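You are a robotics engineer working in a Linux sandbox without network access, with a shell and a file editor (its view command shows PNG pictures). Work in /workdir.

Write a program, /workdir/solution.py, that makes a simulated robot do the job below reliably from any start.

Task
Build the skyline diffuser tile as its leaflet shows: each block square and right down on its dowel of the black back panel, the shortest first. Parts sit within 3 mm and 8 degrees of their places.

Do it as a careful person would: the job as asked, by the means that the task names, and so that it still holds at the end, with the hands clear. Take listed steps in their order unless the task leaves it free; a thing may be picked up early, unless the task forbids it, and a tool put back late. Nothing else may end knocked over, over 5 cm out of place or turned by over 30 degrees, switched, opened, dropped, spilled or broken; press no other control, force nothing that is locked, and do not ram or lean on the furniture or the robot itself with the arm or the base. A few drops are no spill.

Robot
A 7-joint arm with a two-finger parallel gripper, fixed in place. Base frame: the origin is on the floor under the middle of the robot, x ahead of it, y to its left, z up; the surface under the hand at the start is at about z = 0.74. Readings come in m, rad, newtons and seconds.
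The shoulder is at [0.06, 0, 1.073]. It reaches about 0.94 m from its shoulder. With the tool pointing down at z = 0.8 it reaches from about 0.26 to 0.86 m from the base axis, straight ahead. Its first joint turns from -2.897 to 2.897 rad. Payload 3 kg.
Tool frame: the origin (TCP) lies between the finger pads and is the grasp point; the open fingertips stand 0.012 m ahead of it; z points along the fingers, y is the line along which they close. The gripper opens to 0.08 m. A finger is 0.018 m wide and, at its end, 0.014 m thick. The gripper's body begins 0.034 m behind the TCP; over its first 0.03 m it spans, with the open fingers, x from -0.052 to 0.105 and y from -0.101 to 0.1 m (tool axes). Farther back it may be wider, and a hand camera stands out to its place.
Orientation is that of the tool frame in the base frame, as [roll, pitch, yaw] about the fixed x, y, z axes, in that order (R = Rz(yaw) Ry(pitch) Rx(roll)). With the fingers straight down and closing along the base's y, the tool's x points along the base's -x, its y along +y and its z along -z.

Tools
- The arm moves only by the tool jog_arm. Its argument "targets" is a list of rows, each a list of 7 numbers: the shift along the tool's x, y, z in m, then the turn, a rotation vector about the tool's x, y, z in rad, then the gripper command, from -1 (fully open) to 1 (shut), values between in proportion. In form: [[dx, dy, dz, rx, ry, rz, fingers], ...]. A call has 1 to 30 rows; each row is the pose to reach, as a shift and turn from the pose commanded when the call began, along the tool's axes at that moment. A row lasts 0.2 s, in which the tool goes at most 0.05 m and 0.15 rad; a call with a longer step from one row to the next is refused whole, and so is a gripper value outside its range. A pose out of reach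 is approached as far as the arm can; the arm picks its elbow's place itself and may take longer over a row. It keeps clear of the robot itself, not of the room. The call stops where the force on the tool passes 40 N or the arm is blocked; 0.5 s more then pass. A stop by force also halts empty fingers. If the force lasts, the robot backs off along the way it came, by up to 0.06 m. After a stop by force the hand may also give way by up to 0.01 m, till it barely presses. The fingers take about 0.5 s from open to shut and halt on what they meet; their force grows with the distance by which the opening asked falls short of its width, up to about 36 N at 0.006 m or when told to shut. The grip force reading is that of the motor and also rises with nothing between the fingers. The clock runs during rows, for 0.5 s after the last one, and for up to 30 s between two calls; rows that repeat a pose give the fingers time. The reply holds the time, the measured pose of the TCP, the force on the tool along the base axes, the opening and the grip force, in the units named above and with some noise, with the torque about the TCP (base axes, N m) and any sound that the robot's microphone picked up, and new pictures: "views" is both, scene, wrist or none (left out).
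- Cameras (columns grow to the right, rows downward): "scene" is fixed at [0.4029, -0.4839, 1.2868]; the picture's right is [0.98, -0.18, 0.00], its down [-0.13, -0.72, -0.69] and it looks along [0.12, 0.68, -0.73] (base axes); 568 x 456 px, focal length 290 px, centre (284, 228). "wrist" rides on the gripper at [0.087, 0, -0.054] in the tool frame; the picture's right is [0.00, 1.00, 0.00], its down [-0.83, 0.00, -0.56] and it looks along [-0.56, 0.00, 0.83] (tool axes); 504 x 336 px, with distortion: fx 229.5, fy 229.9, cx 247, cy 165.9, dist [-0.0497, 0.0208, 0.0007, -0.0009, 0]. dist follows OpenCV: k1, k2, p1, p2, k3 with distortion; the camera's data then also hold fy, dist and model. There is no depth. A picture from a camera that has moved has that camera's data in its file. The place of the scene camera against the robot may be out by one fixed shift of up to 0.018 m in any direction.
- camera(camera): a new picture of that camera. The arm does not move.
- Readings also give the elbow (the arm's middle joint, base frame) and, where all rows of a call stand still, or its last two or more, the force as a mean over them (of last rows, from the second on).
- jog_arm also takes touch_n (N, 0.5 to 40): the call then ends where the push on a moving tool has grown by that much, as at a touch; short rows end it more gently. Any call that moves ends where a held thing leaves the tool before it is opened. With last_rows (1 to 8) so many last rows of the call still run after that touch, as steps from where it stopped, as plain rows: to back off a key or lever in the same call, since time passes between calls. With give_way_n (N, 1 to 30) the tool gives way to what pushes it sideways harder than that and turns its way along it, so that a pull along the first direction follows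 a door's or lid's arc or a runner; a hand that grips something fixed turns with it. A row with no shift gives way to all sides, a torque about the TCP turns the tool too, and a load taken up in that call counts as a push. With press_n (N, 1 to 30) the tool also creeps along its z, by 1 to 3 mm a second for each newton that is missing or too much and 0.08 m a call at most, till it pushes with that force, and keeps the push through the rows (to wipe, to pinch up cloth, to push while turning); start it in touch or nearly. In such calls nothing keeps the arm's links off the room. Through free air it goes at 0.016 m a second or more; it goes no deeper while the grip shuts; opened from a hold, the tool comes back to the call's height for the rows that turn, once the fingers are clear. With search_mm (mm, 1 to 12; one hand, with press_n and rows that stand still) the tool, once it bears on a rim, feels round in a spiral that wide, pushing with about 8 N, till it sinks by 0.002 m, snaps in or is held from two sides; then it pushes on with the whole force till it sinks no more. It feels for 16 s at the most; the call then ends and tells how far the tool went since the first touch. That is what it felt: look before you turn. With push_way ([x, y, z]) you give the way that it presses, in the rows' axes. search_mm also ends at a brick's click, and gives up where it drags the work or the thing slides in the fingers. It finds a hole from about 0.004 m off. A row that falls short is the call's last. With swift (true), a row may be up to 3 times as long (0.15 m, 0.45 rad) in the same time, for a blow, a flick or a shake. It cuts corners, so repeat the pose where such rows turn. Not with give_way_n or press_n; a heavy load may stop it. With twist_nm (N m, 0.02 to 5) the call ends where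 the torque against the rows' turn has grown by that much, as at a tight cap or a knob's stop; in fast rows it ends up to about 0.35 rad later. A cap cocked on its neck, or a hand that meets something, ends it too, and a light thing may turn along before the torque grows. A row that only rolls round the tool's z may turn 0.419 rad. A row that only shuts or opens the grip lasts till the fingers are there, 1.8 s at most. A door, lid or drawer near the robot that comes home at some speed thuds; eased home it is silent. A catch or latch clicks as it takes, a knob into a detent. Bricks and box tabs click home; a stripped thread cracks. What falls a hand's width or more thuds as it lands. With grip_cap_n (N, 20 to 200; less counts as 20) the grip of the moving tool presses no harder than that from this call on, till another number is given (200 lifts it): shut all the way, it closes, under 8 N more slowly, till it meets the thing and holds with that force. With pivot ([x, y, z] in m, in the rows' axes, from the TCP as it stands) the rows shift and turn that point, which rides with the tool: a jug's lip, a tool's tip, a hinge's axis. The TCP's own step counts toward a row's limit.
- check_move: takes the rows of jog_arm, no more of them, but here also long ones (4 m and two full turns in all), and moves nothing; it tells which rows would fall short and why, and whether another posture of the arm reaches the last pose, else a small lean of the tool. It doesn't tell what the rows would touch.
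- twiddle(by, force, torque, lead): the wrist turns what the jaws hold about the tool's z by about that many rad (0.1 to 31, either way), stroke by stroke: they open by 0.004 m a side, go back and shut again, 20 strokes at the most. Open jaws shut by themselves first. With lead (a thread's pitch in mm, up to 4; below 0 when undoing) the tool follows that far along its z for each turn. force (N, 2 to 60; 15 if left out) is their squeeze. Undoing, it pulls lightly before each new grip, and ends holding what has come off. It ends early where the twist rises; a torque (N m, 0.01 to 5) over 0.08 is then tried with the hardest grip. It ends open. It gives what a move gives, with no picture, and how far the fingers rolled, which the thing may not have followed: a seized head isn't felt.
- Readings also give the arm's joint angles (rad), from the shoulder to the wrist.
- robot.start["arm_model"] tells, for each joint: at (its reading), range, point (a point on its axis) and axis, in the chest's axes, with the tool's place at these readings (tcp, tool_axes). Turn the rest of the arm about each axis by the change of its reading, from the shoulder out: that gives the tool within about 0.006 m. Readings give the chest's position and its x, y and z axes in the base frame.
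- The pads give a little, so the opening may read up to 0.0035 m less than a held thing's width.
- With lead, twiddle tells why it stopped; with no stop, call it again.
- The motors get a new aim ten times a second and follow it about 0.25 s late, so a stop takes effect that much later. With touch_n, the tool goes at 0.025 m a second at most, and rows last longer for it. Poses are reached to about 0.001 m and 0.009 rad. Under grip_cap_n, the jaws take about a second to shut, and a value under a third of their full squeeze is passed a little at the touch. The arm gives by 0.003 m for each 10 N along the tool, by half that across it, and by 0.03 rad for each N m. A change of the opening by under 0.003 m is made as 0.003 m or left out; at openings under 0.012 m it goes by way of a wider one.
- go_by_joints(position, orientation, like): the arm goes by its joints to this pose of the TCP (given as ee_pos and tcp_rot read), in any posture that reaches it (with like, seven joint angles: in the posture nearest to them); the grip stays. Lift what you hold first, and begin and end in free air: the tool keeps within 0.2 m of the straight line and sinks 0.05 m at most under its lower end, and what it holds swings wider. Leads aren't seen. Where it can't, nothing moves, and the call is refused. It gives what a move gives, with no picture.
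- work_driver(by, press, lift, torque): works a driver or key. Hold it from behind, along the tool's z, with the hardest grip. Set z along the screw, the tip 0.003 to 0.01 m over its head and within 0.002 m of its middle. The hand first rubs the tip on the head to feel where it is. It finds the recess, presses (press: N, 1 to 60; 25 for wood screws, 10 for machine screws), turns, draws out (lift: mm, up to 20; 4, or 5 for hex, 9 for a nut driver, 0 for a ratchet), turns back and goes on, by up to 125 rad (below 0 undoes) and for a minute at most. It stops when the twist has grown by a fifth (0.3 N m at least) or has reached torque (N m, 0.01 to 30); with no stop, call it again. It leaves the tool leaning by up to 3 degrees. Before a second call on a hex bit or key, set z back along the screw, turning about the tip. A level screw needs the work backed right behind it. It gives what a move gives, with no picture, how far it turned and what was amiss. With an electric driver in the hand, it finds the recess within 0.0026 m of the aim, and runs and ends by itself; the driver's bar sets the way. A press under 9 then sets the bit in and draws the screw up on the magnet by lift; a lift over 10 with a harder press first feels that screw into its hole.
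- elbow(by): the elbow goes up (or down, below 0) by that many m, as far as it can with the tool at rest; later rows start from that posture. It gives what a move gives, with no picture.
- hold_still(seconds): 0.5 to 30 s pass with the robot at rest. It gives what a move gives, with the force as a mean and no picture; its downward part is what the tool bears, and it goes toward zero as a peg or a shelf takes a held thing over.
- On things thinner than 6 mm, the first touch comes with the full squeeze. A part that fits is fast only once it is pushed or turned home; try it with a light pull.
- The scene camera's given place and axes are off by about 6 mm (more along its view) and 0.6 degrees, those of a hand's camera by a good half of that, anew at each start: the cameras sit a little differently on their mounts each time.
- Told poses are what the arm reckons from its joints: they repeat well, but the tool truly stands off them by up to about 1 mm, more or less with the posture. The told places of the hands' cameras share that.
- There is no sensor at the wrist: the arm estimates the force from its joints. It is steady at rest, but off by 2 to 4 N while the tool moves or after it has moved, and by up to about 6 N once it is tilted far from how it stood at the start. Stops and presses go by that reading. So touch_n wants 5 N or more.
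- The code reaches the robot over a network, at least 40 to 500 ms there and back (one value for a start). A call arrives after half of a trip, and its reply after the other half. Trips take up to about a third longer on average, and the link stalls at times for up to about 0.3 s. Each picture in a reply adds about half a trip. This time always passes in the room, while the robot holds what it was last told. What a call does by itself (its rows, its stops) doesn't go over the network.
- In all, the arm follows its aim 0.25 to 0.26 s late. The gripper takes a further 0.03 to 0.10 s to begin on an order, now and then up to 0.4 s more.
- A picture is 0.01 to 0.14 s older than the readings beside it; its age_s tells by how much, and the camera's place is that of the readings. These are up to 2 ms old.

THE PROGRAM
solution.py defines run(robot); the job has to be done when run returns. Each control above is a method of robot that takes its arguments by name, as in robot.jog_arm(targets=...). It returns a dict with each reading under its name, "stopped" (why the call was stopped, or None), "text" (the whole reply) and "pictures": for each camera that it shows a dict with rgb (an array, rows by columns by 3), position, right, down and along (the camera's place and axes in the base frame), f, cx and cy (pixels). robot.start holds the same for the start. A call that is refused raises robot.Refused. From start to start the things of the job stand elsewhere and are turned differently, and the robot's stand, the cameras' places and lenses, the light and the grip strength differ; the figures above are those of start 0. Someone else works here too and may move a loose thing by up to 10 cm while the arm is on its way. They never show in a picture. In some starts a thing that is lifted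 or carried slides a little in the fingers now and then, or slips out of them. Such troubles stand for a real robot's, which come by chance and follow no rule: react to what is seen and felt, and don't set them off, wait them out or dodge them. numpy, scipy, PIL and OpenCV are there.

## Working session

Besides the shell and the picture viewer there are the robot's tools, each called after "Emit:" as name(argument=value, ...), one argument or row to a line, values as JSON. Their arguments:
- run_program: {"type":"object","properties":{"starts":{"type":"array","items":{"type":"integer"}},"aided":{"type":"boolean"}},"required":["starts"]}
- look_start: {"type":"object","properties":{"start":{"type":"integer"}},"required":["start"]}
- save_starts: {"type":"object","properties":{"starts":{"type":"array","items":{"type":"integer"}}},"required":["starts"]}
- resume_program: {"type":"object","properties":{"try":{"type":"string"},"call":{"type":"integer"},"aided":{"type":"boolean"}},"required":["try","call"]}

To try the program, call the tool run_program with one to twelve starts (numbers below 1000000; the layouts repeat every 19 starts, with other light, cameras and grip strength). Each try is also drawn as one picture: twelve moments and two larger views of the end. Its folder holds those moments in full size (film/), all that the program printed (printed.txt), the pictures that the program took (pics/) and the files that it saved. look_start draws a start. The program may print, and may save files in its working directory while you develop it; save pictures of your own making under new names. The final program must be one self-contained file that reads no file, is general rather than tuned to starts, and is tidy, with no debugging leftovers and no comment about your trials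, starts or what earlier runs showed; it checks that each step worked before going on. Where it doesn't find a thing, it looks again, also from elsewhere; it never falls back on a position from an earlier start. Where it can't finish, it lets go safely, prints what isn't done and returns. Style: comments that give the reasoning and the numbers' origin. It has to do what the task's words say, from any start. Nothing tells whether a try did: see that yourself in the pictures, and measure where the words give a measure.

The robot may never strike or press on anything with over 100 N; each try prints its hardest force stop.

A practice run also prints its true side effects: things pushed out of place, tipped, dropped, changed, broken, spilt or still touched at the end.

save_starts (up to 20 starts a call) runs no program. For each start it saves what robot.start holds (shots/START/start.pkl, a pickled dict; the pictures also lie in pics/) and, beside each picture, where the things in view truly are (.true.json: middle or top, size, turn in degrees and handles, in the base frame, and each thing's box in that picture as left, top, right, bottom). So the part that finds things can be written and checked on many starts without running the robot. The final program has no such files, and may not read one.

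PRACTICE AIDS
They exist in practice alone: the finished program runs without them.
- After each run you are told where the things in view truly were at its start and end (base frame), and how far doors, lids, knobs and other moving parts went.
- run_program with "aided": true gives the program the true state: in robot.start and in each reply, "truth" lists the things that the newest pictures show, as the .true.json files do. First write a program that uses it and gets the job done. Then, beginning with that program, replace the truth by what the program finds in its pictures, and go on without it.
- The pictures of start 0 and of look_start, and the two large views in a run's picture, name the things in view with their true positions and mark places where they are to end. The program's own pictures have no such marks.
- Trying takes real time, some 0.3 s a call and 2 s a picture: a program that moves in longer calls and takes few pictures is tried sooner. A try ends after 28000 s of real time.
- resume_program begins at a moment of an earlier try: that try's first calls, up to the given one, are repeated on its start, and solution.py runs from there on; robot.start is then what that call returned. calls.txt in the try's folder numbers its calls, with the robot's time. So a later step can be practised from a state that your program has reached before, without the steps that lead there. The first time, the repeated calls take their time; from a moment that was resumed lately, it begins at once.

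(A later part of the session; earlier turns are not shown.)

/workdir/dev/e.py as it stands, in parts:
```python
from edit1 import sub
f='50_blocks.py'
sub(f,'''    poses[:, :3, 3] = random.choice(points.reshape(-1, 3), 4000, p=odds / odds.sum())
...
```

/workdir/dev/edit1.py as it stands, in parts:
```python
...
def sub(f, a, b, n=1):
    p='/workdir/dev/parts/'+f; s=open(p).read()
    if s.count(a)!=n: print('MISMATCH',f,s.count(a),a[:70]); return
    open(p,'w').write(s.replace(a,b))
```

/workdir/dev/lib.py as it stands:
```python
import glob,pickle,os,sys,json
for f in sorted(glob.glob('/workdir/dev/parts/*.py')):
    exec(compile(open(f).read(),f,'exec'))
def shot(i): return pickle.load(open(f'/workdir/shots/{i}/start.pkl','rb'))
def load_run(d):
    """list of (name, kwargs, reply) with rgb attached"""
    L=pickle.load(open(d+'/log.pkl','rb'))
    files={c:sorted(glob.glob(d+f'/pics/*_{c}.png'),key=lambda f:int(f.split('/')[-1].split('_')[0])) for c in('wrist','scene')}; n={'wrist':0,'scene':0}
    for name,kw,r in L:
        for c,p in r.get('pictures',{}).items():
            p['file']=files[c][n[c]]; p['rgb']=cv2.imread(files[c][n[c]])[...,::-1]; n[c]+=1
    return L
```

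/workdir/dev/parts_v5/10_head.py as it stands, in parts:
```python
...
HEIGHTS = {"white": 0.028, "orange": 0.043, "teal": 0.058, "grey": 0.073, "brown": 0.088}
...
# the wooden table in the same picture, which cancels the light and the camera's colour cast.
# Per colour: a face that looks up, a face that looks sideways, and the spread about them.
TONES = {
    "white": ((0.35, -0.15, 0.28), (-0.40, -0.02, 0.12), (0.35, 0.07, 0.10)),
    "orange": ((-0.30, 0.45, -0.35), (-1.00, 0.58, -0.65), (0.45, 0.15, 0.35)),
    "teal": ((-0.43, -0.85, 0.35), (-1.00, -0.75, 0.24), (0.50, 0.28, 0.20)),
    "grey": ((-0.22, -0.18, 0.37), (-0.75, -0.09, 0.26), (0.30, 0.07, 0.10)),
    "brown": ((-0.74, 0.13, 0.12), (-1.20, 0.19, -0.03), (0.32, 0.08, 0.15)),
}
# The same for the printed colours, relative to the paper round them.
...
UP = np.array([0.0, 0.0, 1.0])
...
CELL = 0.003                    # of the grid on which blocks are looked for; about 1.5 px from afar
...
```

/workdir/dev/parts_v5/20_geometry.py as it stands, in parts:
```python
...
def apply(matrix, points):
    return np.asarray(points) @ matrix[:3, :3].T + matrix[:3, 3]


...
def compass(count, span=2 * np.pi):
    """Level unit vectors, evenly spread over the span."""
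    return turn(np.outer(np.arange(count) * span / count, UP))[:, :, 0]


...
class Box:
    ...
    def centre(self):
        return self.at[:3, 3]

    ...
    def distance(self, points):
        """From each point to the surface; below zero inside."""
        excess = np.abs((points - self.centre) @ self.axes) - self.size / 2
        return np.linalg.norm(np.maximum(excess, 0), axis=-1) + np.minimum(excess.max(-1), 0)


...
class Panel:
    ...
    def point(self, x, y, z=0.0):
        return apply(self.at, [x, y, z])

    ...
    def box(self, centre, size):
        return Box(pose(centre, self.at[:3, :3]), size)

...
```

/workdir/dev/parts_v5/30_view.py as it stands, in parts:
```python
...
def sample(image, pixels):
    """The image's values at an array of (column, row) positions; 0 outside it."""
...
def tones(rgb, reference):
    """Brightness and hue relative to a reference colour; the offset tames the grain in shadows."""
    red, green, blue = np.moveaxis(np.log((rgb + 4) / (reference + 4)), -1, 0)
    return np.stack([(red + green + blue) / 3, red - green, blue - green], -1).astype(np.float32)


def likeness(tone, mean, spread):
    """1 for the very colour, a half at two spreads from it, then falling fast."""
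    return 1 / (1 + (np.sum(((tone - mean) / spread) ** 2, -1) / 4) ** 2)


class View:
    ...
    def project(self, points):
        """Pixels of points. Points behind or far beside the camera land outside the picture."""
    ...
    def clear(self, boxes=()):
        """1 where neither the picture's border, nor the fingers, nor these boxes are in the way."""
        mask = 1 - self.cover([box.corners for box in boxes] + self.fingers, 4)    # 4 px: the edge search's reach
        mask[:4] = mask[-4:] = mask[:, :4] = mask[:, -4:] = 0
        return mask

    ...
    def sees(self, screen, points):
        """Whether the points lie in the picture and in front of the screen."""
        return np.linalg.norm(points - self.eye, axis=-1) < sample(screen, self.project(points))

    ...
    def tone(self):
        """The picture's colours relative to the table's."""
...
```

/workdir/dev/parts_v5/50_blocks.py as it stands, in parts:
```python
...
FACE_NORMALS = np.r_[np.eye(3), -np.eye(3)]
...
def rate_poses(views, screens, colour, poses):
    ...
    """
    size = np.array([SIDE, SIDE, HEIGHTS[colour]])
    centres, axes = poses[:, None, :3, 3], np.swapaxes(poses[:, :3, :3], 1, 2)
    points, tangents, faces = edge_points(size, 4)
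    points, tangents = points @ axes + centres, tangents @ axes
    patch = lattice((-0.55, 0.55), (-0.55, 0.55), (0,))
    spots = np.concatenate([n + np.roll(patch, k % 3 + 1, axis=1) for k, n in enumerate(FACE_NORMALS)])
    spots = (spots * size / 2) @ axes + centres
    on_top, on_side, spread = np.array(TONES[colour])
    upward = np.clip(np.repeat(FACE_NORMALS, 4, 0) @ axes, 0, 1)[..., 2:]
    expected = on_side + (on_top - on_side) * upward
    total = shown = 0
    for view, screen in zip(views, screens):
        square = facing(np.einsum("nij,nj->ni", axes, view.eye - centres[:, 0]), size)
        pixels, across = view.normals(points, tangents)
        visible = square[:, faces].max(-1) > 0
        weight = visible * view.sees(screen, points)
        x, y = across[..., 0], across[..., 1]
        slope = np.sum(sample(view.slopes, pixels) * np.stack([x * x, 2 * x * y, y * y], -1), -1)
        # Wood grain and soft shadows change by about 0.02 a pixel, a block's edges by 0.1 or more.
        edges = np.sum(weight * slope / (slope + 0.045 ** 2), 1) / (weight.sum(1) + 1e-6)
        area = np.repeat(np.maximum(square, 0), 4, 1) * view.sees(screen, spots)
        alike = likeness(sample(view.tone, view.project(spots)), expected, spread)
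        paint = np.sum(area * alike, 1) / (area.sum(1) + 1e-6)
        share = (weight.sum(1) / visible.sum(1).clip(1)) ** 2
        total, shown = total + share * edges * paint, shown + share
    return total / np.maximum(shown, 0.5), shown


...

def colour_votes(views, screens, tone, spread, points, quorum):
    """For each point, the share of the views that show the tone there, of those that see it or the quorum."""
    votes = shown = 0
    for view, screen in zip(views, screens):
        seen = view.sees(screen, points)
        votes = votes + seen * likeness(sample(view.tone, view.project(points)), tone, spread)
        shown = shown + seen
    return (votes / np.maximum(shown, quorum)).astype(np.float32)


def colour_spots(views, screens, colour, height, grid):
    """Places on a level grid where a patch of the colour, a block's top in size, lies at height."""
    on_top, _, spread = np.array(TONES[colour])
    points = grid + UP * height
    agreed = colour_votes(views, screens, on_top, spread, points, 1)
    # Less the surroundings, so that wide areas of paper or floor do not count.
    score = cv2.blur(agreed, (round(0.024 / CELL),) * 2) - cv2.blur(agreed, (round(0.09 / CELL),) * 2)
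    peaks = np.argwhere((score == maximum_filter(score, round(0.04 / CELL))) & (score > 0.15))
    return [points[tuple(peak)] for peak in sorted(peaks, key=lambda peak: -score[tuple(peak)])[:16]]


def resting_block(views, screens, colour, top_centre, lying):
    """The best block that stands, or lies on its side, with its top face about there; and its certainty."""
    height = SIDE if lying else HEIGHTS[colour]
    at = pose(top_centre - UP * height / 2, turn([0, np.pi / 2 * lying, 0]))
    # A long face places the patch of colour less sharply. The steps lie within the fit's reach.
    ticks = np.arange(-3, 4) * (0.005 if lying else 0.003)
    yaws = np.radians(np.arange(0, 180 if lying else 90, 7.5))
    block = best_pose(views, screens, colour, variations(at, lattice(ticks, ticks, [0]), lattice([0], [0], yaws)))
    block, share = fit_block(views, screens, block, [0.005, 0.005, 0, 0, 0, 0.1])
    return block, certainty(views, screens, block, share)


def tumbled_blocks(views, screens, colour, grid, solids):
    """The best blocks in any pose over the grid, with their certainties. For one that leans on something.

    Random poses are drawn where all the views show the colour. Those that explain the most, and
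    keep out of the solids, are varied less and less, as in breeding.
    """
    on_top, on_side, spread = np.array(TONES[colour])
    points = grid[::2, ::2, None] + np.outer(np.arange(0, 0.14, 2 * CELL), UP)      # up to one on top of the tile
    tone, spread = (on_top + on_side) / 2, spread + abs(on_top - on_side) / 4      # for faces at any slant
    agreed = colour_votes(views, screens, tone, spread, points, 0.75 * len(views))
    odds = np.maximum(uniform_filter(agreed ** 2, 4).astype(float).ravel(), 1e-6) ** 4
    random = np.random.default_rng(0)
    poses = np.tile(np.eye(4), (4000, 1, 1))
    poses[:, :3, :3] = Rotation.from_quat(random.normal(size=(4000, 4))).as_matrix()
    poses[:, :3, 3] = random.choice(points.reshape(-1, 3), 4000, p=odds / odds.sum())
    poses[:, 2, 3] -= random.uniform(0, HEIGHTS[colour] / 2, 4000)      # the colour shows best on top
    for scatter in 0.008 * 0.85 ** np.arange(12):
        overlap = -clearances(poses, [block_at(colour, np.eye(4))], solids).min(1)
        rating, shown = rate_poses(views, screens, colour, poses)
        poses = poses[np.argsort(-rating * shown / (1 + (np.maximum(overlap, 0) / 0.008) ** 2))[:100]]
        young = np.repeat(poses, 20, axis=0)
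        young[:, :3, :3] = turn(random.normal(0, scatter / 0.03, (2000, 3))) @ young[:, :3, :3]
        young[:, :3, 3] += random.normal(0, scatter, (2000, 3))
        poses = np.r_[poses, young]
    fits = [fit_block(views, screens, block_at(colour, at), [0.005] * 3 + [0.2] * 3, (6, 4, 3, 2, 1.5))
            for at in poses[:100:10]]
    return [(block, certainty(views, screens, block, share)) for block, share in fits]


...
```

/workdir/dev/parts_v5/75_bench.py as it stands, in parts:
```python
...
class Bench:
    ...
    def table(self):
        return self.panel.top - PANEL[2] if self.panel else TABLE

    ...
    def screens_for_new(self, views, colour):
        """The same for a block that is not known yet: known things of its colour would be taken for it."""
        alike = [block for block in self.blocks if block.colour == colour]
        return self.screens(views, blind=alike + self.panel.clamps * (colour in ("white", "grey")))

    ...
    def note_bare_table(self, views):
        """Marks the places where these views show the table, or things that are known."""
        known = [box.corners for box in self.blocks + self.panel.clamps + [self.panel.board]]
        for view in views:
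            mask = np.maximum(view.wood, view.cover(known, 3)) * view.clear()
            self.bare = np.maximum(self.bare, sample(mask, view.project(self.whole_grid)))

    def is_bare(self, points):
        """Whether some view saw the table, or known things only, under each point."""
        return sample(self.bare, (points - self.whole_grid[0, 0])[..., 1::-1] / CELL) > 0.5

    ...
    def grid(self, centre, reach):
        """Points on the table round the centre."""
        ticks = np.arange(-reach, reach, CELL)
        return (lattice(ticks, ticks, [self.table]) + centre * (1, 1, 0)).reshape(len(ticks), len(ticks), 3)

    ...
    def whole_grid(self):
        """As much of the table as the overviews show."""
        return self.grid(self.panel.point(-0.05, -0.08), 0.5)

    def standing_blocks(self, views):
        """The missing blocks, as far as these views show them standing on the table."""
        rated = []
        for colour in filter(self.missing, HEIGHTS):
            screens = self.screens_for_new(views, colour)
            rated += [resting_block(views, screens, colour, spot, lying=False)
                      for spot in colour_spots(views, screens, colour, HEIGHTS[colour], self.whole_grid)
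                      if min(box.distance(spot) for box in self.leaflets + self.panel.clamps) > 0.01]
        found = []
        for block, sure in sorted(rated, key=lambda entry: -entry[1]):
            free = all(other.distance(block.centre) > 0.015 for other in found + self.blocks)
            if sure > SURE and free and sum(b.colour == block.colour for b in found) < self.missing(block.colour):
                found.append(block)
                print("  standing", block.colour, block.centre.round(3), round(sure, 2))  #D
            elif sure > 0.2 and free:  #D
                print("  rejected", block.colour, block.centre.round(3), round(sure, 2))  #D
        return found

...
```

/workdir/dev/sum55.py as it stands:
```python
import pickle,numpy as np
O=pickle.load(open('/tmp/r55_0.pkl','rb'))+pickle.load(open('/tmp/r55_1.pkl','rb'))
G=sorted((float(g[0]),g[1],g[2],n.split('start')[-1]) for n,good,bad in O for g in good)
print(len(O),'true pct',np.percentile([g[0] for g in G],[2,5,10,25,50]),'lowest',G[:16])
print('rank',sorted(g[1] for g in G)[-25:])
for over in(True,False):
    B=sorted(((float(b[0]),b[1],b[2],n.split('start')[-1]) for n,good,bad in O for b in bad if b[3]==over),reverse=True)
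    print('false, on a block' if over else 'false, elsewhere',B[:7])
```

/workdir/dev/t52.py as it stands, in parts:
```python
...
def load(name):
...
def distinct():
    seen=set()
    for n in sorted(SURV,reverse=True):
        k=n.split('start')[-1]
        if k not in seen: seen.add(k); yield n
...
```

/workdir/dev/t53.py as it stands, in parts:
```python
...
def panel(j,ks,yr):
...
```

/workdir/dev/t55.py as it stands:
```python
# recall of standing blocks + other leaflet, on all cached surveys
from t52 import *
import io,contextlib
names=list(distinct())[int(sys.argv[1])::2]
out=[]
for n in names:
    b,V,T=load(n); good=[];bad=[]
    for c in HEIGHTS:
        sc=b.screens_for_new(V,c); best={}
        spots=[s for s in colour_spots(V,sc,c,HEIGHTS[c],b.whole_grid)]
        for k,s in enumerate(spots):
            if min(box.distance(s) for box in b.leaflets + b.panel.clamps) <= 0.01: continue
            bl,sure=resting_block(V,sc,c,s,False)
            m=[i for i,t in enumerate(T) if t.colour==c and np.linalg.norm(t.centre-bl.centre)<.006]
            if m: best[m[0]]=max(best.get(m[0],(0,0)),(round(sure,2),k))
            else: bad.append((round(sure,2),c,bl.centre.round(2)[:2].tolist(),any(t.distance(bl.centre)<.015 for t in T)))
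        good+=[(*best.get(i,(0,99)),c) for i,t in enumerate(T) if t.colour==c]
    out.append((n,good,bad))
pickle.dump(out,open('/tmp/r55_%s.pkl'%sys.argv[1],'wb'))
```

```bash
cd /workdir/dev; export OMP_NUM_THREADS=1 OPENBLAS_NUM_THREADS=1; grep -n "TONES\|likeness\|colour_votes" parts/*.py; cat > e70.py <<'E'
from edit1 import sub
sub('10_head.py','''# Per colour: a face that looks up, a face that looks sideways, and the spread about them.
TONES = {
    "white": ((0.35, -0.15, 0.28), (-0.40, -0.02, 0.12), (0.35, 0.07, 0.10)),
    "orange": ((-0.30, 0.45, -0.35), (-1.00, 0.58, -0.65), (0.45, 0.15, 0.35)),
    "teal": ((-0.43, -0.85, 0.35), (-1.00, -0.75, 0.24), (0.50, 0.28, 0.20)),
    "grey": ((-0.22, -0.18, 0.37), (-0.75, -0.09, 0.26), (0.30, 0.07, 0.10)),
    "brown": ((-0.74, 0.13, 0.12), (-1.20, 0.19, -0.03), (0.32, 0.08, 0.15)),
}''','''# Shade is lit by the wood, and so is redder. Per colour: in full light, in shade darker by 1, the spread.
TONES = {
    "white": ((0.36, -0.16, 0.28), (-0.64, 0.03, 0.09), (0.35, 0.06, 0.08)),
    "orange": ((-0.26, 0.42, -0.29), (-1.26, 0.65, -0.79), (0.45, 0.12, 0.22)),
    "teal": ((-0.40, -0.84, 0.35), (-1.40, -0.78, 0.18), (0.50, 0.24, 0.16)),
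    "grey": ((-0.18, -0.19, 0.38), (-1.18, 0.01, 0.16), (0.35, 0.07, 0.10)),
    "brown": ((-0.66, 0.12, 0.11), (-1.66, 0.29, -0.23), (0.42, 0.07, 0.12)),
}''')
sub('30_view.py','''def likeness(tone, mean, spread):
    """1 for the very colour, a half at two spreads from it, then falling fast."""
    return 1 / (1 + (np.sum(((tone - mean) / spread) ** 2, -1) / 4) ** 2)
''','''def likeness(tone, colour, upward):
    """1 for the very colour, a half at two spreads from it, then falling fast.

    upward: 1 for a face that looks up, which is about 0.1 darker than in full light; 0 for a side, with 0.7.
    """
    lit, shaded, spread = np.array(TONES[colour], np.float32)
    shade = lit[0] - tone[..., 0]
    misfit = tone - lit - shade[..., None] * (shaded - lit)
    misfit[..., 0] = shade - 0.7 + 0.6 * upward
    return 1 / (1 + (np.sum((misfit / spread) ** 2, -1) / 4) ** 2)
''')
sub('50_blocks.py','''    on_top, on_side, spread = np.array(TONES[colour])
    upward = np.clip(np.repeat(FACE_NORMALS, 4, 0) @ axes, 0, 1)[..., 2:]
    expected = on_side + (on_top - on_side) * upward
''','''    upward = np.clip(np.repeat(FACE_NORMALS, 4, 0) @ axes, 0, 1)[..., 2]
''')
sub('50_blocks.py','likeness(sample(view.tone, view.project(spots)), expected, spread)','likeness(sample(view.tone, view.project(spots)), colour, upward)')
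sub('50_blocks.py','''def colour_votes(views, screens, tone, spread, points, quorum):
    """For each point, the share of the views that show the tone there, of those that see it or the quorum."""''','''def colour_votes(views, screens, colour, upward, points, quorum):
    """For each point, the share of the views that show the colour there, of those that see it or the quorum."""''')
sub('50_blocks.py','likeness(sample(view.tone, view.project(points)), tone, spread)','likeness(sample(view.tone, view.project(points)), colour, upward)')
sub('50_blocks.py','''    on_top, _, spread = np.array(TONES[colour])
    points = grid + UP * height
    agreed = colour_votes(views, screens, on_top, spread, points, 1)''','''    points = grid + UP * height
    agreed = colour_votes(views, screens, colour, 1, points, 1)''')
sub('50_blocks.py','''    on_top, on_side, spread = np.array(TONES[colour])
    points = grid[::2''','''    points = grid[::2''')
sub('50_blocks.py','''    tone, spread = (on_top + on_side) / 2, spread + abs(on_top - on_side) / 4      # for faces at any slant
    agreed = colour_votes(views, screens, tone, spread, points, 0.75 * len(views))''','''    agreed = colour_votes(views, screens, colour, 0.5, points, 0.75 * len(views))''')
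E
python3 e70.py; grep -n "TONES\|likeness" parts/*.py;  (python3 t55.py 0 & python3 t55.py 1; wait); python3 sum55.py
```

```text
parts/10_head.py:41:TONES = {
parts/30_view.py:23:def likeness(tone, mean, spread):
parts/50_blocks.py:33:    on_top, on_side, spread = np.array(TONES[colour])
parts/50_blocks.py:47:        alike = likeness(sample(view.tone, view.project(spots)), expected, spread)
parts/50_blocks.py:127:def colour_votes(views, screens, tone, spread, points, quorum):
parts/50_blocks.py:132:        votes = votes + seen * likeness(sample(view.tone, view.project(points)), tone, spread)
parts/50_blocks.py:139:    on_top, _, spread = np.array(TONES[colour])
parts/50_blocks.py:141:    agreed = colour_votes(views, screens, on_top, spread, points, 1)
parts/50_blocks.py:166:    on_top, on_side, spread = np.array(TONES[colour])
parts/50_blocks.py:169:    agreed = colour_votes(views, screens, tone, spread, points, 0.75 * len(views))
parts/10_head.py:41:TONES = {
parts/30_view.py:23:def likeness(tone, colour, upward):
parts/30_view.py:28:    lit, shaded, spread = np.array(TONES[colour], np.float32)
parts/50_blocks.py:45:        alike = likeness(sample(view.tone, view.project(spots)), colour, upward)
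parts/50_blocks.py:130:        votes = votes + seen * likeness(sample(view.tone, view.project(points)), colour, upward)
56 true pct [0.3734 0.61   0.68   0.75   0.82  ] lowest [(0.0, 99, 'brown', '19'), (0.0, 99, 'brown', '2007'), (0.0, 99, 'brown', '23'), (0.0, 99, 'grey', '1009'), (0.0, 99, 'orange', '19'), (0.0, 99, 'white', '1009'), (0.0, 99, 'white', '1019'), (0.0, 99, 'white', '19'), (0.0, 99, 'white', '19'), (0.0, 99, 'white', '2'), (0.34, 1, 'white', '2003'), (0.35, 0, 'white', '1015'), (0.48, 6, 'white', '17'), (0.5, 9, 'grey', '18'), (0.51, 5, 'grey', '2007'), (0.52, 4, 'white', '2001')]
rank [9, 9, 10, 10, 10, 10, 10, 10, 11, 11, 11, 12, 13, 13, 13, 99, 99, 99, 99, 99, 99, 99, 99, 99, 99]
false, on a block [(0.11, 'grey', [0.31, 0.38], '1009'), (0.1, 'orange', [0.66, 0.15], '1009'), (0.05, 'grey', [0.66, 0.36], '1009'), (0.02, 'brown', [0.64, -0.03], '23'), (0.01, 'white', [0.31, 0.22], '2007'), (0.01, 'brown', [0.66, -0.14], '20'), (0.01, 'brown', [0.66, -0.14], '1')]
false, elsewhere [(0.48, 'white', [0.67, 0.07], '19'), (0.46, 'orange', [0.79, -0.41], '19'), (0.31, 'white', [0.71, -0.01], '19'), (0.28, 'white', [0.01, 0.94], '7'), (0.27, 'white', [-0.1, 0.91], '15'), (0.26, 'white', [-0.06, 0.94], '28'), (0.25, 'white', [-0.06, 0.94], '1016')]
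```

```bash
cd /workdir/dev; export OMP_NUM_THREADS=1 OPENBLAS_NUM_THREADS=1; cat > t56.py <<'E'
from t52 import *
N={n.split('start')[-1]:n for n in distinct()}
ims=[]
for k,c in (('2007','brown'),('23','brown'),('1019','white'),('2','white'),('1009','white'),('1009','grey')):
    b,V,T=load(N[k]); sc=b.screens_for_new(V,c); pts=b.whole_grid+UP*HEIGHTS[c]
    agreed=colour_votes(V,sc,c,1,pts,1)
    score = cv2.blur(agreed, (round(0.024 / CELL),) * 2) - cv2.blur(agreed, (round(0.09 / CELL),) * 2)
    peaks = np.argwhere((score == maximum_filter(score, round(0.04 / CELL))) & (score > 0.15)); S=np.sort(score[tuple(peaks.T)])[::-1]
    im=cv2.cvtColor((agreed*255).astype(np.uint8),cv2.COLOR_GRAY2BGR)
    for t in T:
        if t.colour==c:
            i=np.rint((t.centre-b.whole_grid[0,0])[:2]/CELL).astype(int); s=score[i[0]-3:i[0]+4,i[1]-3:i[1]+4].max()
            print(k,c,t.centre[:2],'score %.2f rank %d of %d'%(s,(S>s).sum(),len(S)),'sure %.2f'%resting_block(V,sc,c,t.centre+UP*HEIGHTS[c]/2,False)[1],[int(v.sees(x,(t.centre+UP*HEIGHTS[c]/2)[None])[0]) for v,x in zip(V,sc)])
            cv2.circle(im,(int(i[1]),int(i[0])),12,(0,0,255))
    ims.append(im)
cv2.imwrite('/tmp/a.png',np.vstack([np.hstack(ims[:3]),np.hstack(ims[3:])]))
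E
python3 t56.py
```

```text
2007 brown [ 0.692 -0.123] score 0.20 rank 55 of 74 sure 0.54 [0, 0, 1, 1]
2007 brown [0.506 0.217] score 0.53 rank 3 of 74 sure 0.69 [1, 1, 1, 0]
23 brown [ 0.668 -0.039] score 0.34 rank 10 of 48 sure 0.76 [0, 0, 1, 1]
23 brown [0.508 0.228] score 0.62 rank 1 of 48 sure 0.80 [1, 1, 1, 0]
1019 white [0.582 0.291] score 0.41 rank 14 of 51 sure 0.70 [1, 1, 1, 0]
1019 white [0.415 0.07 ] score 0.32 rank 21 of 51 sure 0.68 [1, 1, 1, 0]
2 white [0.298 0.552] score 0.53 rank 3 of 52 sure 0.54 [1, 1, 1, 0]
2 white [0.391 0.29 ] score 0.26 rank 23 of 52 sure 0.62 [1, 1, 1, 0]
1009 white [0.298 0.552] score 0.55 rank 1 of 61 sure 0.54 [1, 1, 1, 0]
1009 white [0.391 0.29 ] score 0.28 rank 36 of 61 sure 0.66 [1, 1, 1, 0]
1009 grey [0.67  0.354] score 0.48 rank 9 of 50 sure 0.65 [1, 1, 1, 1]
1009 grey [0.205 0.3  ] score 0.61 rank 1 of 50 sure 0.77 [0, 1, 1, 0]
```

View /tmp/a.png

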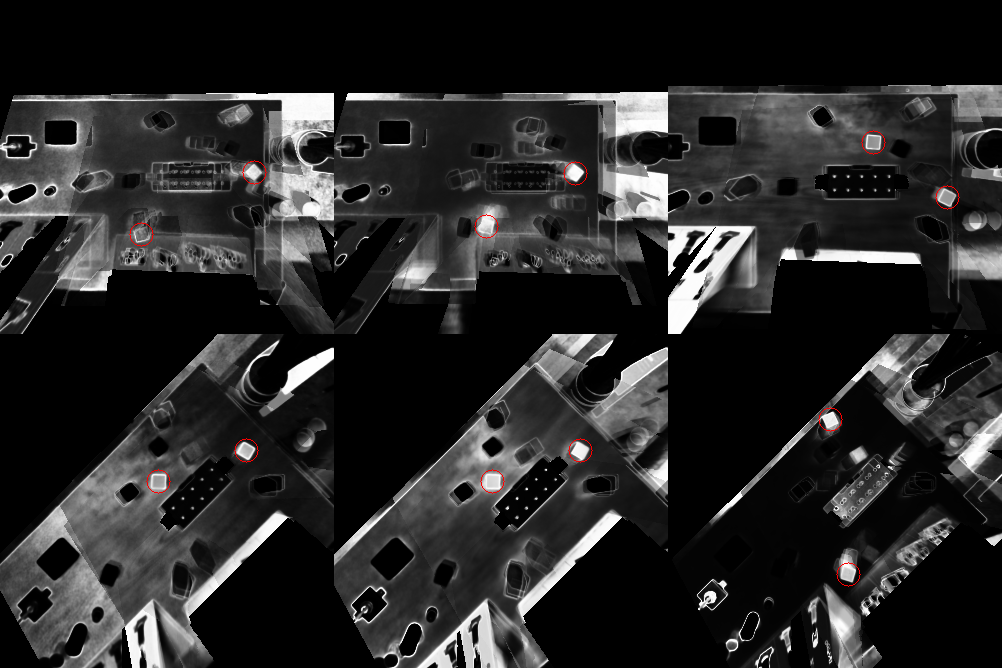

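```bash
cd /workdir/dev; export OMP_NUM_THREADS=1 OPENBLAS_NUM_THREADS=1; cat > e71.py <<'E'
from edit1 import sub
sub('50_blocks.py','''(score > 0.15))
    return [points[tuple(peak)] for peak in sorted(peaks, key=lambda peak: -score[tuple(peak)])[:16]]''','''(score > 0.12))
    return [points[tuple(peak)] for peak in sorted(peaks, key=lambda peak: -score[tuple(peak)])]''')
sub('50_blocks.py','''    # A long face places the patch of colour less sharply. The steps lie within the fit's reach.
    ticks = np.arange(-3, 4) * (0.005 if lying else 0.003)
''','''    # The sides of a block draw the patch of colour aside, by up to half its width. The steps lie
    # within the fit's reach.
    ticks = np.arange(-6, 7) * CELL
''')
sub('75_bench.py','''    def standing_blocks(self, views):
        """The missing blocks, as far as these views show them standing on the table."""
        rated = []
        for colour in filter(self.missing, HEIGHTS):
            screens = self.screens_for_new(views, colour)
            rated += [resting_block(views, screens, colour, spot, lying=False)
                      for spot in colour_spots(views, screens, colour, HEIGHTS[colour], self.whole_grid)
                      if min(box.distance(spot) for box in self.leaflets + self.panel.clamps) > 0.01]
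''','''    def spots_on_table(self, views, screens, colour, height):
        """Patches of the colour at the height that have table on two opposite sides, unlike the floor's."""
        sides = np.r_[0.04 * compass(8, np.pi), 0.06 * compass(8, np.pi)]       # beyond a block, and its shadow
        return [spot for spot in colour_spots(views, screens, colour, height, self.whole_grid)
                if np.any(self.is_bare(spot + sides) & self.is_bare(spot - sides))
                and min(box.distance(spot) for box in self.leaflets + self.panel.clamps) > 0.01]

    def standing_blocks(self, views):
        """The missing blocks, as far as these views show them standing on the table."""
        rated = []
        for colour in filter(self.missing, HEIGHTS):
            screens = self.screens_for_new(views, colour)
            rated += [resting_block(views, screens, colour, spot, lying=False)
                      for spot in self.spots_on_table(views, screens, colour, HEIGHTS[colour])[:20]]
''')
E
python3 e71.py; sed -i 's/spots=\[s for s in colour_spots(V,sc,c,HEIGHTS\[c\],b.whole_grid)\]/b.note_bare_table(V); spots=b.spots_on_table(V,sc,c,HEIGHTS[c])[:20]/' t55.py; time (python3 t55.py 0 & python3 t55.py 1; wait); python3 sum55.py
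```

```text
56 true pct [0.54 0.62 0.68 0.75 0.82] lowest [(0.0, 99, 'brown', '19'), (0.0, 99, 'brown', '2007'), (0.0, 99, 'orange', '19'), (0.0, 99, 'white', '19'), (0.0, 99, 'white', '19'), (0.34, 0, 'white', '2003'), (0.35, 0, 'white', '1015'), (0.45, 7, 'brown', '23'), (0.48, 1, 'white', '17'), (0.51, 5, 'grey', '2007'), (0.52, 3, 'white', '2001'), (0.54, 1, 'white', '1009'), (0.54, 1, 'white', '2'), (0.55, 1, 'white', '1'), (0.55, 3, 'brown', '1009'), (0.56, 9, 'grey', '18')]
rank [4, 5, 5, 5, 5, 5, 5, 6, 6, 6, 7, 7, 7, 7, 8, 8, 8, 9, 10, 11, 99, 99, 99, 99, 99]
false, on a block [(0.18, 'teal', [0.58, 0.25], '28'), (0.16, 'teal', [0.58, 0.25], '47'), (0.14, 'brown', [0.32, 0.19], '2007'), (0.12, 'white', [0.34, 0.39], '2'), (0.11, 'white', [0.34, 0.39], '21'), (0.11, 'grey', [0.31, 0.38], '1009'), (0.09, 'white', [0.62, 0.35], '1013')]
false, elsewhere [(0.48, 'white', [0.67, 0.07], '19'), (0.46, 'orange', [0.79, -0.41], '19'), (0.31, 'white', [0.71, -0.01], '19'), (0.24, 'grey', [0.41, -0.59], '2011'), (0.23, 'white', [0.07, 0.41], '2001'), (0.22, 'white', [0.92, -0.02], '1009'), (0.22, 'brown', [0.56, -0.6], '19')]
real	5m40.514s
user	10m59.341s
sys	0m11.163s
```

```bash
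cd /workdir/dev; export OMP_NUM_THREADS=1 OPENBLAS_NUM_THREADS=1; cat > t57.py <<'E'
from t52 import *
N={n.split('start')[-1]:n for n in distinct()}
ims=[]
for k,c,p in (('2007','brown',(.692,-.122)),('23','brown',(.668,-.039)),('2003','white',None),('1015','white',None)):
    b,V,T=load(N[k]); b.note_bare_table(V); sc=b.screens_for_new(V,c); pts=b.whole_grid+UP*HEIGHTS[c]
    t=[t for t in T if t.colour==c and (p is None or np.linalg.norm(t.centre[:2]-p)<.01)]
    t=min(t,key=lambda t:resting_block(V,sc,c,t.centre+UP*HEIGHTS[c]/2,False)[1])
    print(k,t.centre,[ (s-t.centre)[:2].round(3) for s in colour_spots(V,sc,c,HEIGHTS[c],b.whole_grid) if np.linalg.norm((s-t.centre)[:2])<.06], [ (s-t.centre)[:2].round(3) for s in b.spots_on_table(V,sc,c,HEIGHTS[c]) if np.linalg.norm((s-t.centre)[:2])<.06])
    g=b.grid(t.centre,.09)+UP*HEIGHTS[c]; row=[]
    for v,x in zip(V,sc):
        row+=[sample(v.rgb,v.project(g))[...,::-1]*(.4+.6*v.sees(x,g)[...,None]),np.repeat(colour_votes([v],[x],c,1,g,1)[...,None],3,2)*255]
    row.append(np.repeat(b.is_bare(g)[...,None],3,2)*255.)
    ims.append(np.hstack([np.pad(r[:60,:60],((1,1),(1,1),(0,0)),constant_values=128) for r in row]))
cv2.imwrite('/tmp/a.png',cv2.resize(np.vstack(ims).astype(np.uint8),None,fx=2.5,fy=2.5))
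E
python3 t57.py
```

```text
2007 [ 0.692 -0.123  0.784] [array([-0.002, -0.011])] [array([-0.002, -0.011])]
23 [ 0.668 -0.039  0.784] [array([-0.028,  0.005])] [array([-0.028,  0.005])]
2003 [0.479 0.269 0.754] [array([0.003, 0.008])] [array([0.003, 0.008])]
1015 [0.479 0.269 0.754] [array([0.003, 0.009])] [array([0.003, 0.009])]
```

View /tmp/a.png

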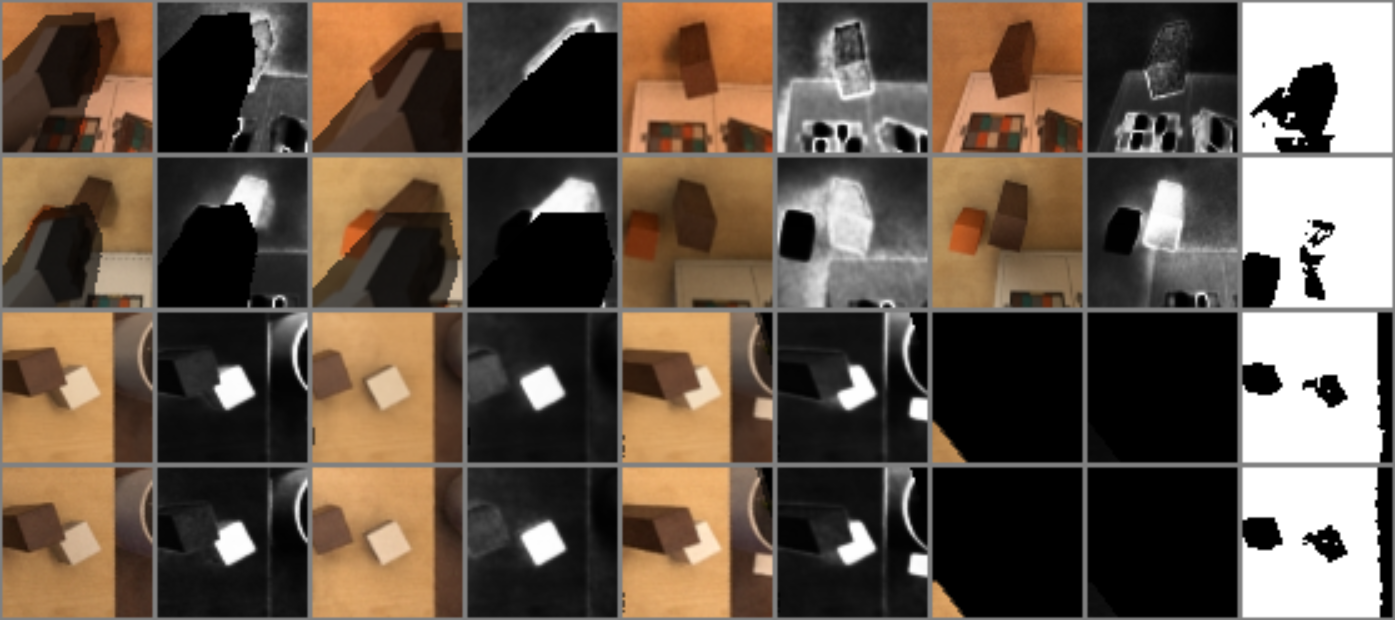

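```bash
cd /workdir/dev; export OMP_NUM_THREADS=1 OPENBLAS_NUM_THREADS=1; cat > t58.py <<'E'
from t52 import *
rng=np.random.default_rng(0); rows=[]
for n in distinct():
    k=int(n.split('start')[-1])
    if k==19: continue
    b,V,T=load(n)
    for iv,v in enumerate(V):
        cl=v.clear(T+b.panel.clamps+[b.panel.board])
        W=np.array([b.panel.point(x,y,-.012) for x,y in rng.uniform((-.2,-.3),(.17,.2),(150,2))])
        W=W[sample(cl*v.clear(b.leaflets),v.project(W))>.99]
        L=b.leaflets[0]
        P=apply(L.at,np.c_[np.full(150,-.05),rng.uniform(-.19,.19,150),rng.uniform(-.14,.13,150)])
        sm=cv2.GaussianBlur(v.rgb,(0,0),.9).mean(-1); flat=(cv2.erode(sm,np.ones((5,5)))>.88*cv2.dilate(sm,np.ones((31,31)))).astype(np.float32)
        P=P[sample(cl*flat,v.project(P))>.99][:40]
        for kind,Q in((0,W),(1,P)):
            if len(Q): rows+=[(kind,k,iv,*t) for t in sample(v.tone,v.project(Q))]
R=np.array(rows); np.save('wp.npy',R)
def panel(j,yr,R):
    im=np.full((420,600,3),255,np.uint8)
    f=lambda x,y:(int((x+1.6)/2.2*600),int(420-(y-yr[0])/(yr[1]-yr[0])*420))
    for x in np.arange(-2,.8,.5): cv2.line(im,f(x,-9),f(x,9),(230,230,230)); cv2.putText(im,'%.1f'%x,(f(x,0)[0],415),0,.35,(0,0,0))
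    for y in np.arange(-2,2,.1): cv2.line(im,f(-9,y),f(9,y),(230,230,230)); cv2.putText(im,'%.1f'%y,(0,f(0,y)[1]),0,.35,(0,0,0))
    for r in R: cv2.circle(im,f(r[3],r[4+j]),1,((0,140,220),(200,50,0))[int(r[0])],-1)
    return im
cv2.imwrite('/tmp/a.png',np.vstack([np.hstack([panel(j,(-.45,.5),X) for j in(0,1)]) for X in(R,R[R[:,1]==2007])]))
E
python3 t58.py
```

```text
(no output)
```

View /tmp/a.png

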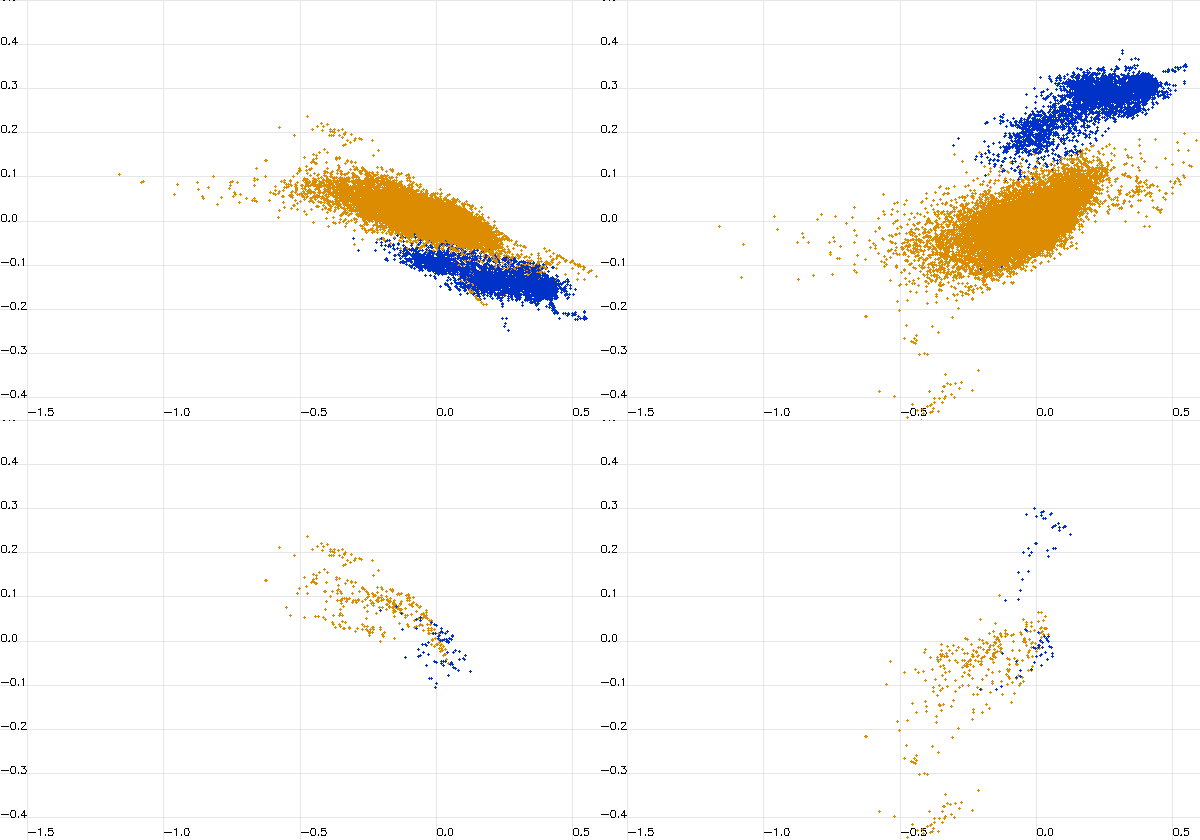

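```bash
cd /workdir/dev; export OMP_NUM_THREADS=1 OPENBLAS_NUM_THREADS=1; grep -n "mount" parts/*.py | grep -v "^parts/30" | cut -c1-150; cat > t59.py <<'E'
from t52 import *
def hue(rgb):
    r,g,b=cv2.GaussianBlur(rgb.astype(np.float32),(0,0),.9).reshape(-1,3).T+1
    h,e=np.histogram(np.log(r/g),np.arange(-.2,1,.01),weights=np.maximum(g-b,0)**2)
    return e[np.argmax(gaussian_filter1d(h,4))]+.005
rng=np.random.default_rng(0); D=[]
for n in distinct():
    b,V,T=load(n); tr=[]
    for v in V:
        cl=v.clear(T+b.panel.clamps+[b.panel.board]+b.leaflets)
        W=np.array([b.panel.point(x,y,-.012) for x,y in rng.uniform((-.2,-.3),(.17,.2),(300,2))]); W=W[sample(cl,v.project(W))>.99]
        c=sample(v.rgb,v.project(W)); tr.append(np.log(c[:,0]/c[:,1]))
    tr=np.concatenate(tr); own=[hue(v.rgb) for v in V]
    d='/workdir/runs/'+n+'/pics/'
    st=[hue(cv2.imread(d+'000_%s.png'%c)[...,::-1]) if os.path.exists(d+'000_%s.png'%c) else np.nan for c in('wrist','scene')]
    D.append([*np.percentile(tr,[2,50,98]),*own,*st])
D=np.array(D); np.set_printoptions(precision=2,suppress=True,linewidth=150)
print(D[np.argsort(D[:,1])][[0,1,2,3,28,-5,-4,-3,-2,-1]])
print('rel to first view',np.nanpercentile(D-D[:,3:4],[0,5,50,95,100],axis=0))
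E
python3 t59.py
```

```text
parts/40_panel.py:72:def fit_panel(views, panel, leeway, mount_leeway, reaches):
parts/40_panel.py:73:    """Fits the bare panel's pose, and with it the camera's mount, to its edges in the views.
parts/40_panel.py:76:    move is the mount's error. The views get the new mount. Returns the panel and the share of
parts/40_panel.py:79:    believed, first_mount = panel.at, views[0].mount
parts/40_panel.py:81:    leeway = np.r_[leeway, mount_leeway, 0.3, 0.6] + 1e-9
parts/40_panel.py:95:        pull = np.r_[difference(panel.at, believed), difference(views[0].mount, first_mount), -glare]
parts/40_panel.py:98:        mount = views[0].mount @ pose(step[6:9], turn(step[9:12]))
parts/40_panel.py:100:            view.mount = mount
parts/60_arm.py:40:        self.mount = np.eye(4)
parts/60_arm.py:136:        return View({**self.reply, **picture}, mount=self.mount)
parts/75_bench.py:147:        """Settles the panel's pose and the hand camera's mount."""
parts/75_bench.py:148:        mount_leeway = [0.005] * 3 + [0.01] * 3     # a little over the error that the robot states
parts/75_bench.py:149:        self.panel, share = fit_panel(views, self.panel, [0.01, 0.01, 0.003, 0, 0, 0.03], mount_leeway,
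parts/75_bench.py:157:            self.panel, _ = fit_panel(views, level, [0.01, 0.01, 0, 0, 0, 0.03], mount_leeway, (4, 2, 1.5))
parts/75_bench.py:158:        self.arm.mount = views[0].mount
[[-0.06 -0.01  0.08 -0.01 -0.01 -0.01 -0.   -0.01  0.26]
 [ 0.16  0.23  0.29  0.23  0.23  0.23  0.25  0.24  0.3 ]
 [ 0.19  0.23  0.3   0.25  0.25  0.23  0.23  0.25  0.3 ]
 [ 0.19  0.24  0.31  0.24  0.24  0.23  0.24  0.26  0.29]
 [ 0.25  0.28  0.34  0.29  0.28  0.28  0.29  0.29  0.28]
 [ 0.26  0.32  0.41  0.3   0.31  0.31  0.31  0.33  0.23]
 [ 0.29  0.33  0.4   0.34  0.33  0.33  0.33  0.34  0.3 ]
 [ 0.25  0.33  0.39  0.33  0.32  0.32  0.34  0.33  0.28]
 [ 0.3   0.36  0.43  0.36  0.36  0.36  0.37  0.33  0.31]
 [ 0.38  0.49  0.56  0.49  0.48  0.47  0.51  0.48  0.27]]
rel to first view [[-0.2  -0.02  0.04  0.   -0.02 -0.02 -0.04 -0.03 -0.22]
 [-0.11 -0.01  0.05  0.   -0.02 -0.02 -0.03 -0.03 -0.06]
 [-0.05  0.    0.08  0.    0.    0.    0.    0.   -0.01]
 [-0.03  0.01  0.11  0.    0.    0.01  0.02  0.02  0.07]
 [-0.03  0.03  0.12  0.    0.01  0.01  0.02  0.03  0.27]]
```

```bash
cd /workdir/dev; export OMP_NUM_THREADS=1 OPENBLAS_NUM_THREADS=1; cat > t60.py <<'E'
from t52 import *
np.set_printoptions(precision=2,suppress=True,linewidth=170)
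def ref(rgb):
    smooth = cv2.GaussianBlur(rgb.astype(np.float32), (0, 0), 0.9)
    red, green, blue = np.moveaxis(smooth + 1, -1, 0)
    yellow = (green - blue) * (abs(green / red - 0.8) < 0.16)
    return np.median(smooth[yellow >= 0.72 * np.percentile(yellow, 97.5)], axis=0)
for n in distinct():
    b,V,T=load(n); r=ref(V[0].rgb); 
    c=np.log(r/r[1])
    if abs(c[0]-.28)>.06 or abs(c[2]+.5)>.13: print(n,r,c)
for n in ('024_start2001','024_start2005'):
    F=sorted(glob.glob('/workdir/runs/'+n+'/pics/*wrist.png'))
    R=np.array([ref(cv2.imread(f)[...,::-1]) for f in F]); t=tones(R,R[1])
    print(n,R[1],np.percentile(t,[0,5,50,95,100],axis=0).T, np.array([cv2.imread(f).mean() for f in F[:12]]).round())
    print(np.array([cv2.imread(f)[300:320,60:90].mean() for f in F[:12]]).round())
E
python3 t60.py
```

```text
024_start2007 [253.44 164.04  99.15] [ 0.44  0.   -0.5 ]
020_start1016 [221.48 154.72  94.75] [ 0.36  0.   -0.49]
020_start1009 [113.5  105.58  73.55] [ 0.07  0.   -0.36]
024_start2001 [181.11 138.77  89.36] [[-0.19 -0.15 -0.06  0.04  0.09]
 [-0.03 -0.01  0.01  0.05  0.06]
 [-0.07 -0.06 -0.01  0.03  0.05]] [ 92. 107. 101. 115. 103. 102. 101. 103. 102.  84.  80.  77.]
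[ 68.  99. 104. 131.  64.  84.  63. 109.  61.  66.  65.  67.]
024_start2005 [196.1  145.67  90.4 ] [[-0.35 -0.26 -0.09  0.04  0.08]
 [-0.01 -0.01  0.01  0.07  0.08]
 [-0.05 -0.04 -0.01  0.01  0.02]] [ 86. 114. 101. 115. 111. 100. 100.  96.  94.  82.  84.  90.]
[ 81. 149. 133. 161. 107. 109.  96. 134.  68.  88.  78.  78.]
```

```bash
cd /workdir/dev; sed -n 1,72p parts/40_panel.py; grep -n "\.wood\|\.tone" parts/*.py | cut -c1-140
```

```text
# ------------------------------------------------------------------------------ the panel

def spot_panel(view, near, radius, cell):
    """Candidates (score, x, y, yaw): a dark, colourless rectangle with bare wood on all sides.

    The picture is laid out flat at the panel's height, in cells of the given size, once for
    each direction of the panel. Front and back are not told apart yet.
    """
    light, red, blue = np.moveaxis(view.tone, -1, 0)
    dark = ((light < -0.4) & (blue > 0.15) & (abs(red + 0.12) < 0.2)).astype(np.float32)
    ticks = np.arange(-radius - 0.14, radius + 0.14, cell)      # 0.14: half the panel and its surround
    grid = lattice(ticks, ticks, [0.0]).reshape(len(ticks), len(ticks), 3)
    centre = np.array([near[0], near[1], TABLE + PANEL[2]])
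    flat = sample(np.dstack([dark, view.wood]), view.project(grid + centre))
    depth, length = PANEL[:2]

    def mean_over(image, size, shift=(0, 0)):
        mean = cv2.blur(image, tuple(max(1, round(s / cell)) for s in size[::-1]))
        return np.roll(mean, [-round(s / cell) for s in shift], axis=(0, 1))

    found = []
    for yaw in np.arange(0, np.pi, 10 * cell):      # a step moves the panel's ends by one cell
        turned_grid = grid @ turn(yaw * UP).T
        turned = sample(flat, (turned_grid[..., 1::-1] - ticks[0]) / cell)
        score = mean_over(turned[..., 0], (depth, length)) ** 2
        for side in (-1, 1):    # strips of 16 mm; blocks and clamps may hide a part of each
            score *= np.sqrt(mean_over(turned[..., 1], (0.016, length), (side * (depth / 2 + 0.01), 0))
                             * mean_over(turned[..., 1], (depth, 0.016), (0, side * (length / 2 + 0.01))) + 1e-4)
        best = np.unravel_index(np.argmax(score), score.shape)
        found.append((score[best], *(turned_grid[best] + centre)[:2], yaw))
    distinct = []
    for candidate in sorted(found, reverse=True):
        if candidate[0] > 0.02 and all(np.hypot(*np.subtract(candidate, other)[1:3]) > 0.1 for other in distinct):
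            distinct.append(candidate)
    return distinct


def panel_edges(panel, eye):
    """Points on the panel's outline, label and dowels as seen from eye.

    Returns points, tangents, the side on which each edge is lighter or warmer, that colour,
    and 1 for the dowels' points.
    """
    eye = apply(np.linalg.inv(panel.at), eye)
    x, y = np.eye(3)[:2]
    light, warm = np.full(3, 1 / 3), np.array([1.0, 0.0, -1.0])
    half = PANEL / 2
    front = -half[0]
    marks = []
    for side in (-1, 1):
        # Where the eye sees a side of the board, the outline is that side's lower edge.
        z = -PANEL[2] * (side * eye[0] > half[0])
        marks += [((side * half[0], along, z), y, side * x, light, 0)
                  for along in np.linspace(-0.95, 0.95, 30) * half[1]
                  if side > 0 or z < 0 or abs(along) > LABEL[1] / 2 + 0.005]
        z = -PANEL[2] * (side * eye[1] > half[1])
        marks += [((along, side * half[1], z), x, side * y, light, 0)
                  for along in np.linspace(-0.9, 0.9, 18) * half[0]]
        marks += [((front + LABEL[0] / 2, side * LABEL[1] / 2, 0), x, -side * y, light, 0)]
    marks += [((front + LABEL[0], along, 0), y, -x, light, 0) for along in np.linspace(-0.45, 0.45, 10) * LABEL[1]]
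    for slot in SLOTS:
        foot = apply(np.linalg.inv(panel.at), panel.foot(slot))
        away = unit((foot - eye) * (1, 1, 0))
        aside = np.cross(UP, away)
        marks += [(foot + side * aside * DOWEL[0] / 2 + UP * z, away, -side * aside, warm, 1)
                  for side in (-1, 1) for z in (0.003, 0.008)]
    points, tangents, lighter, colours, on_dowel = (np.array(column, float) for column in zip(*marks))
    axes = panel.at[:3, :3]
    return apply(panel.at, points), tangents @ axes.T, lighter @ axes.T, colours, on_dowel


def fit_panel(views, panel, leeway, mount_leeway, reaches):
parts/30_view.py:129:        light, red, blue = np.moveaxis(self.tone, -1, 0)
parts/40_panel.py:9:    light, red, blue = np.moveaxis(view.tone, -1, 0)
parts/40_panel.py:14:    flat = sample(np.dstack([dark, view.wood]), view.project(grid + centre))
parts/40_panel.py:115:    front, back = (sample(view.tone, view.project(apply(panel.at, side * label)))[:, 2].mean() for side in (1, -1))
parts/45_leaflet.py:66:        before, behind = (sample(view.tone, view.project(foot + side * turn(yaw * UP)[:, 0]))[:, 2]
parts/45_leaflet.py:76:    light, red, blue = np.moveaxis(view.tone, -1, 0)
parts/50_blocks.py:45:        alike = likeness(sample(view.tone, view.project(spots)), colour, upward)
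parts/50_blocks.py:130:        votes = votes + seen * likeness(sample(view.tone, view.project(points)), colour, upward)
parts/50_blocks.py:193:            inner, outer = (sample(view.tone, view.project(points)) for points in (middle, rim))
parts/75_bench.py:181:            mask = np.maximum(view.wood, view.cover(known, 3)) * view.clear()
```

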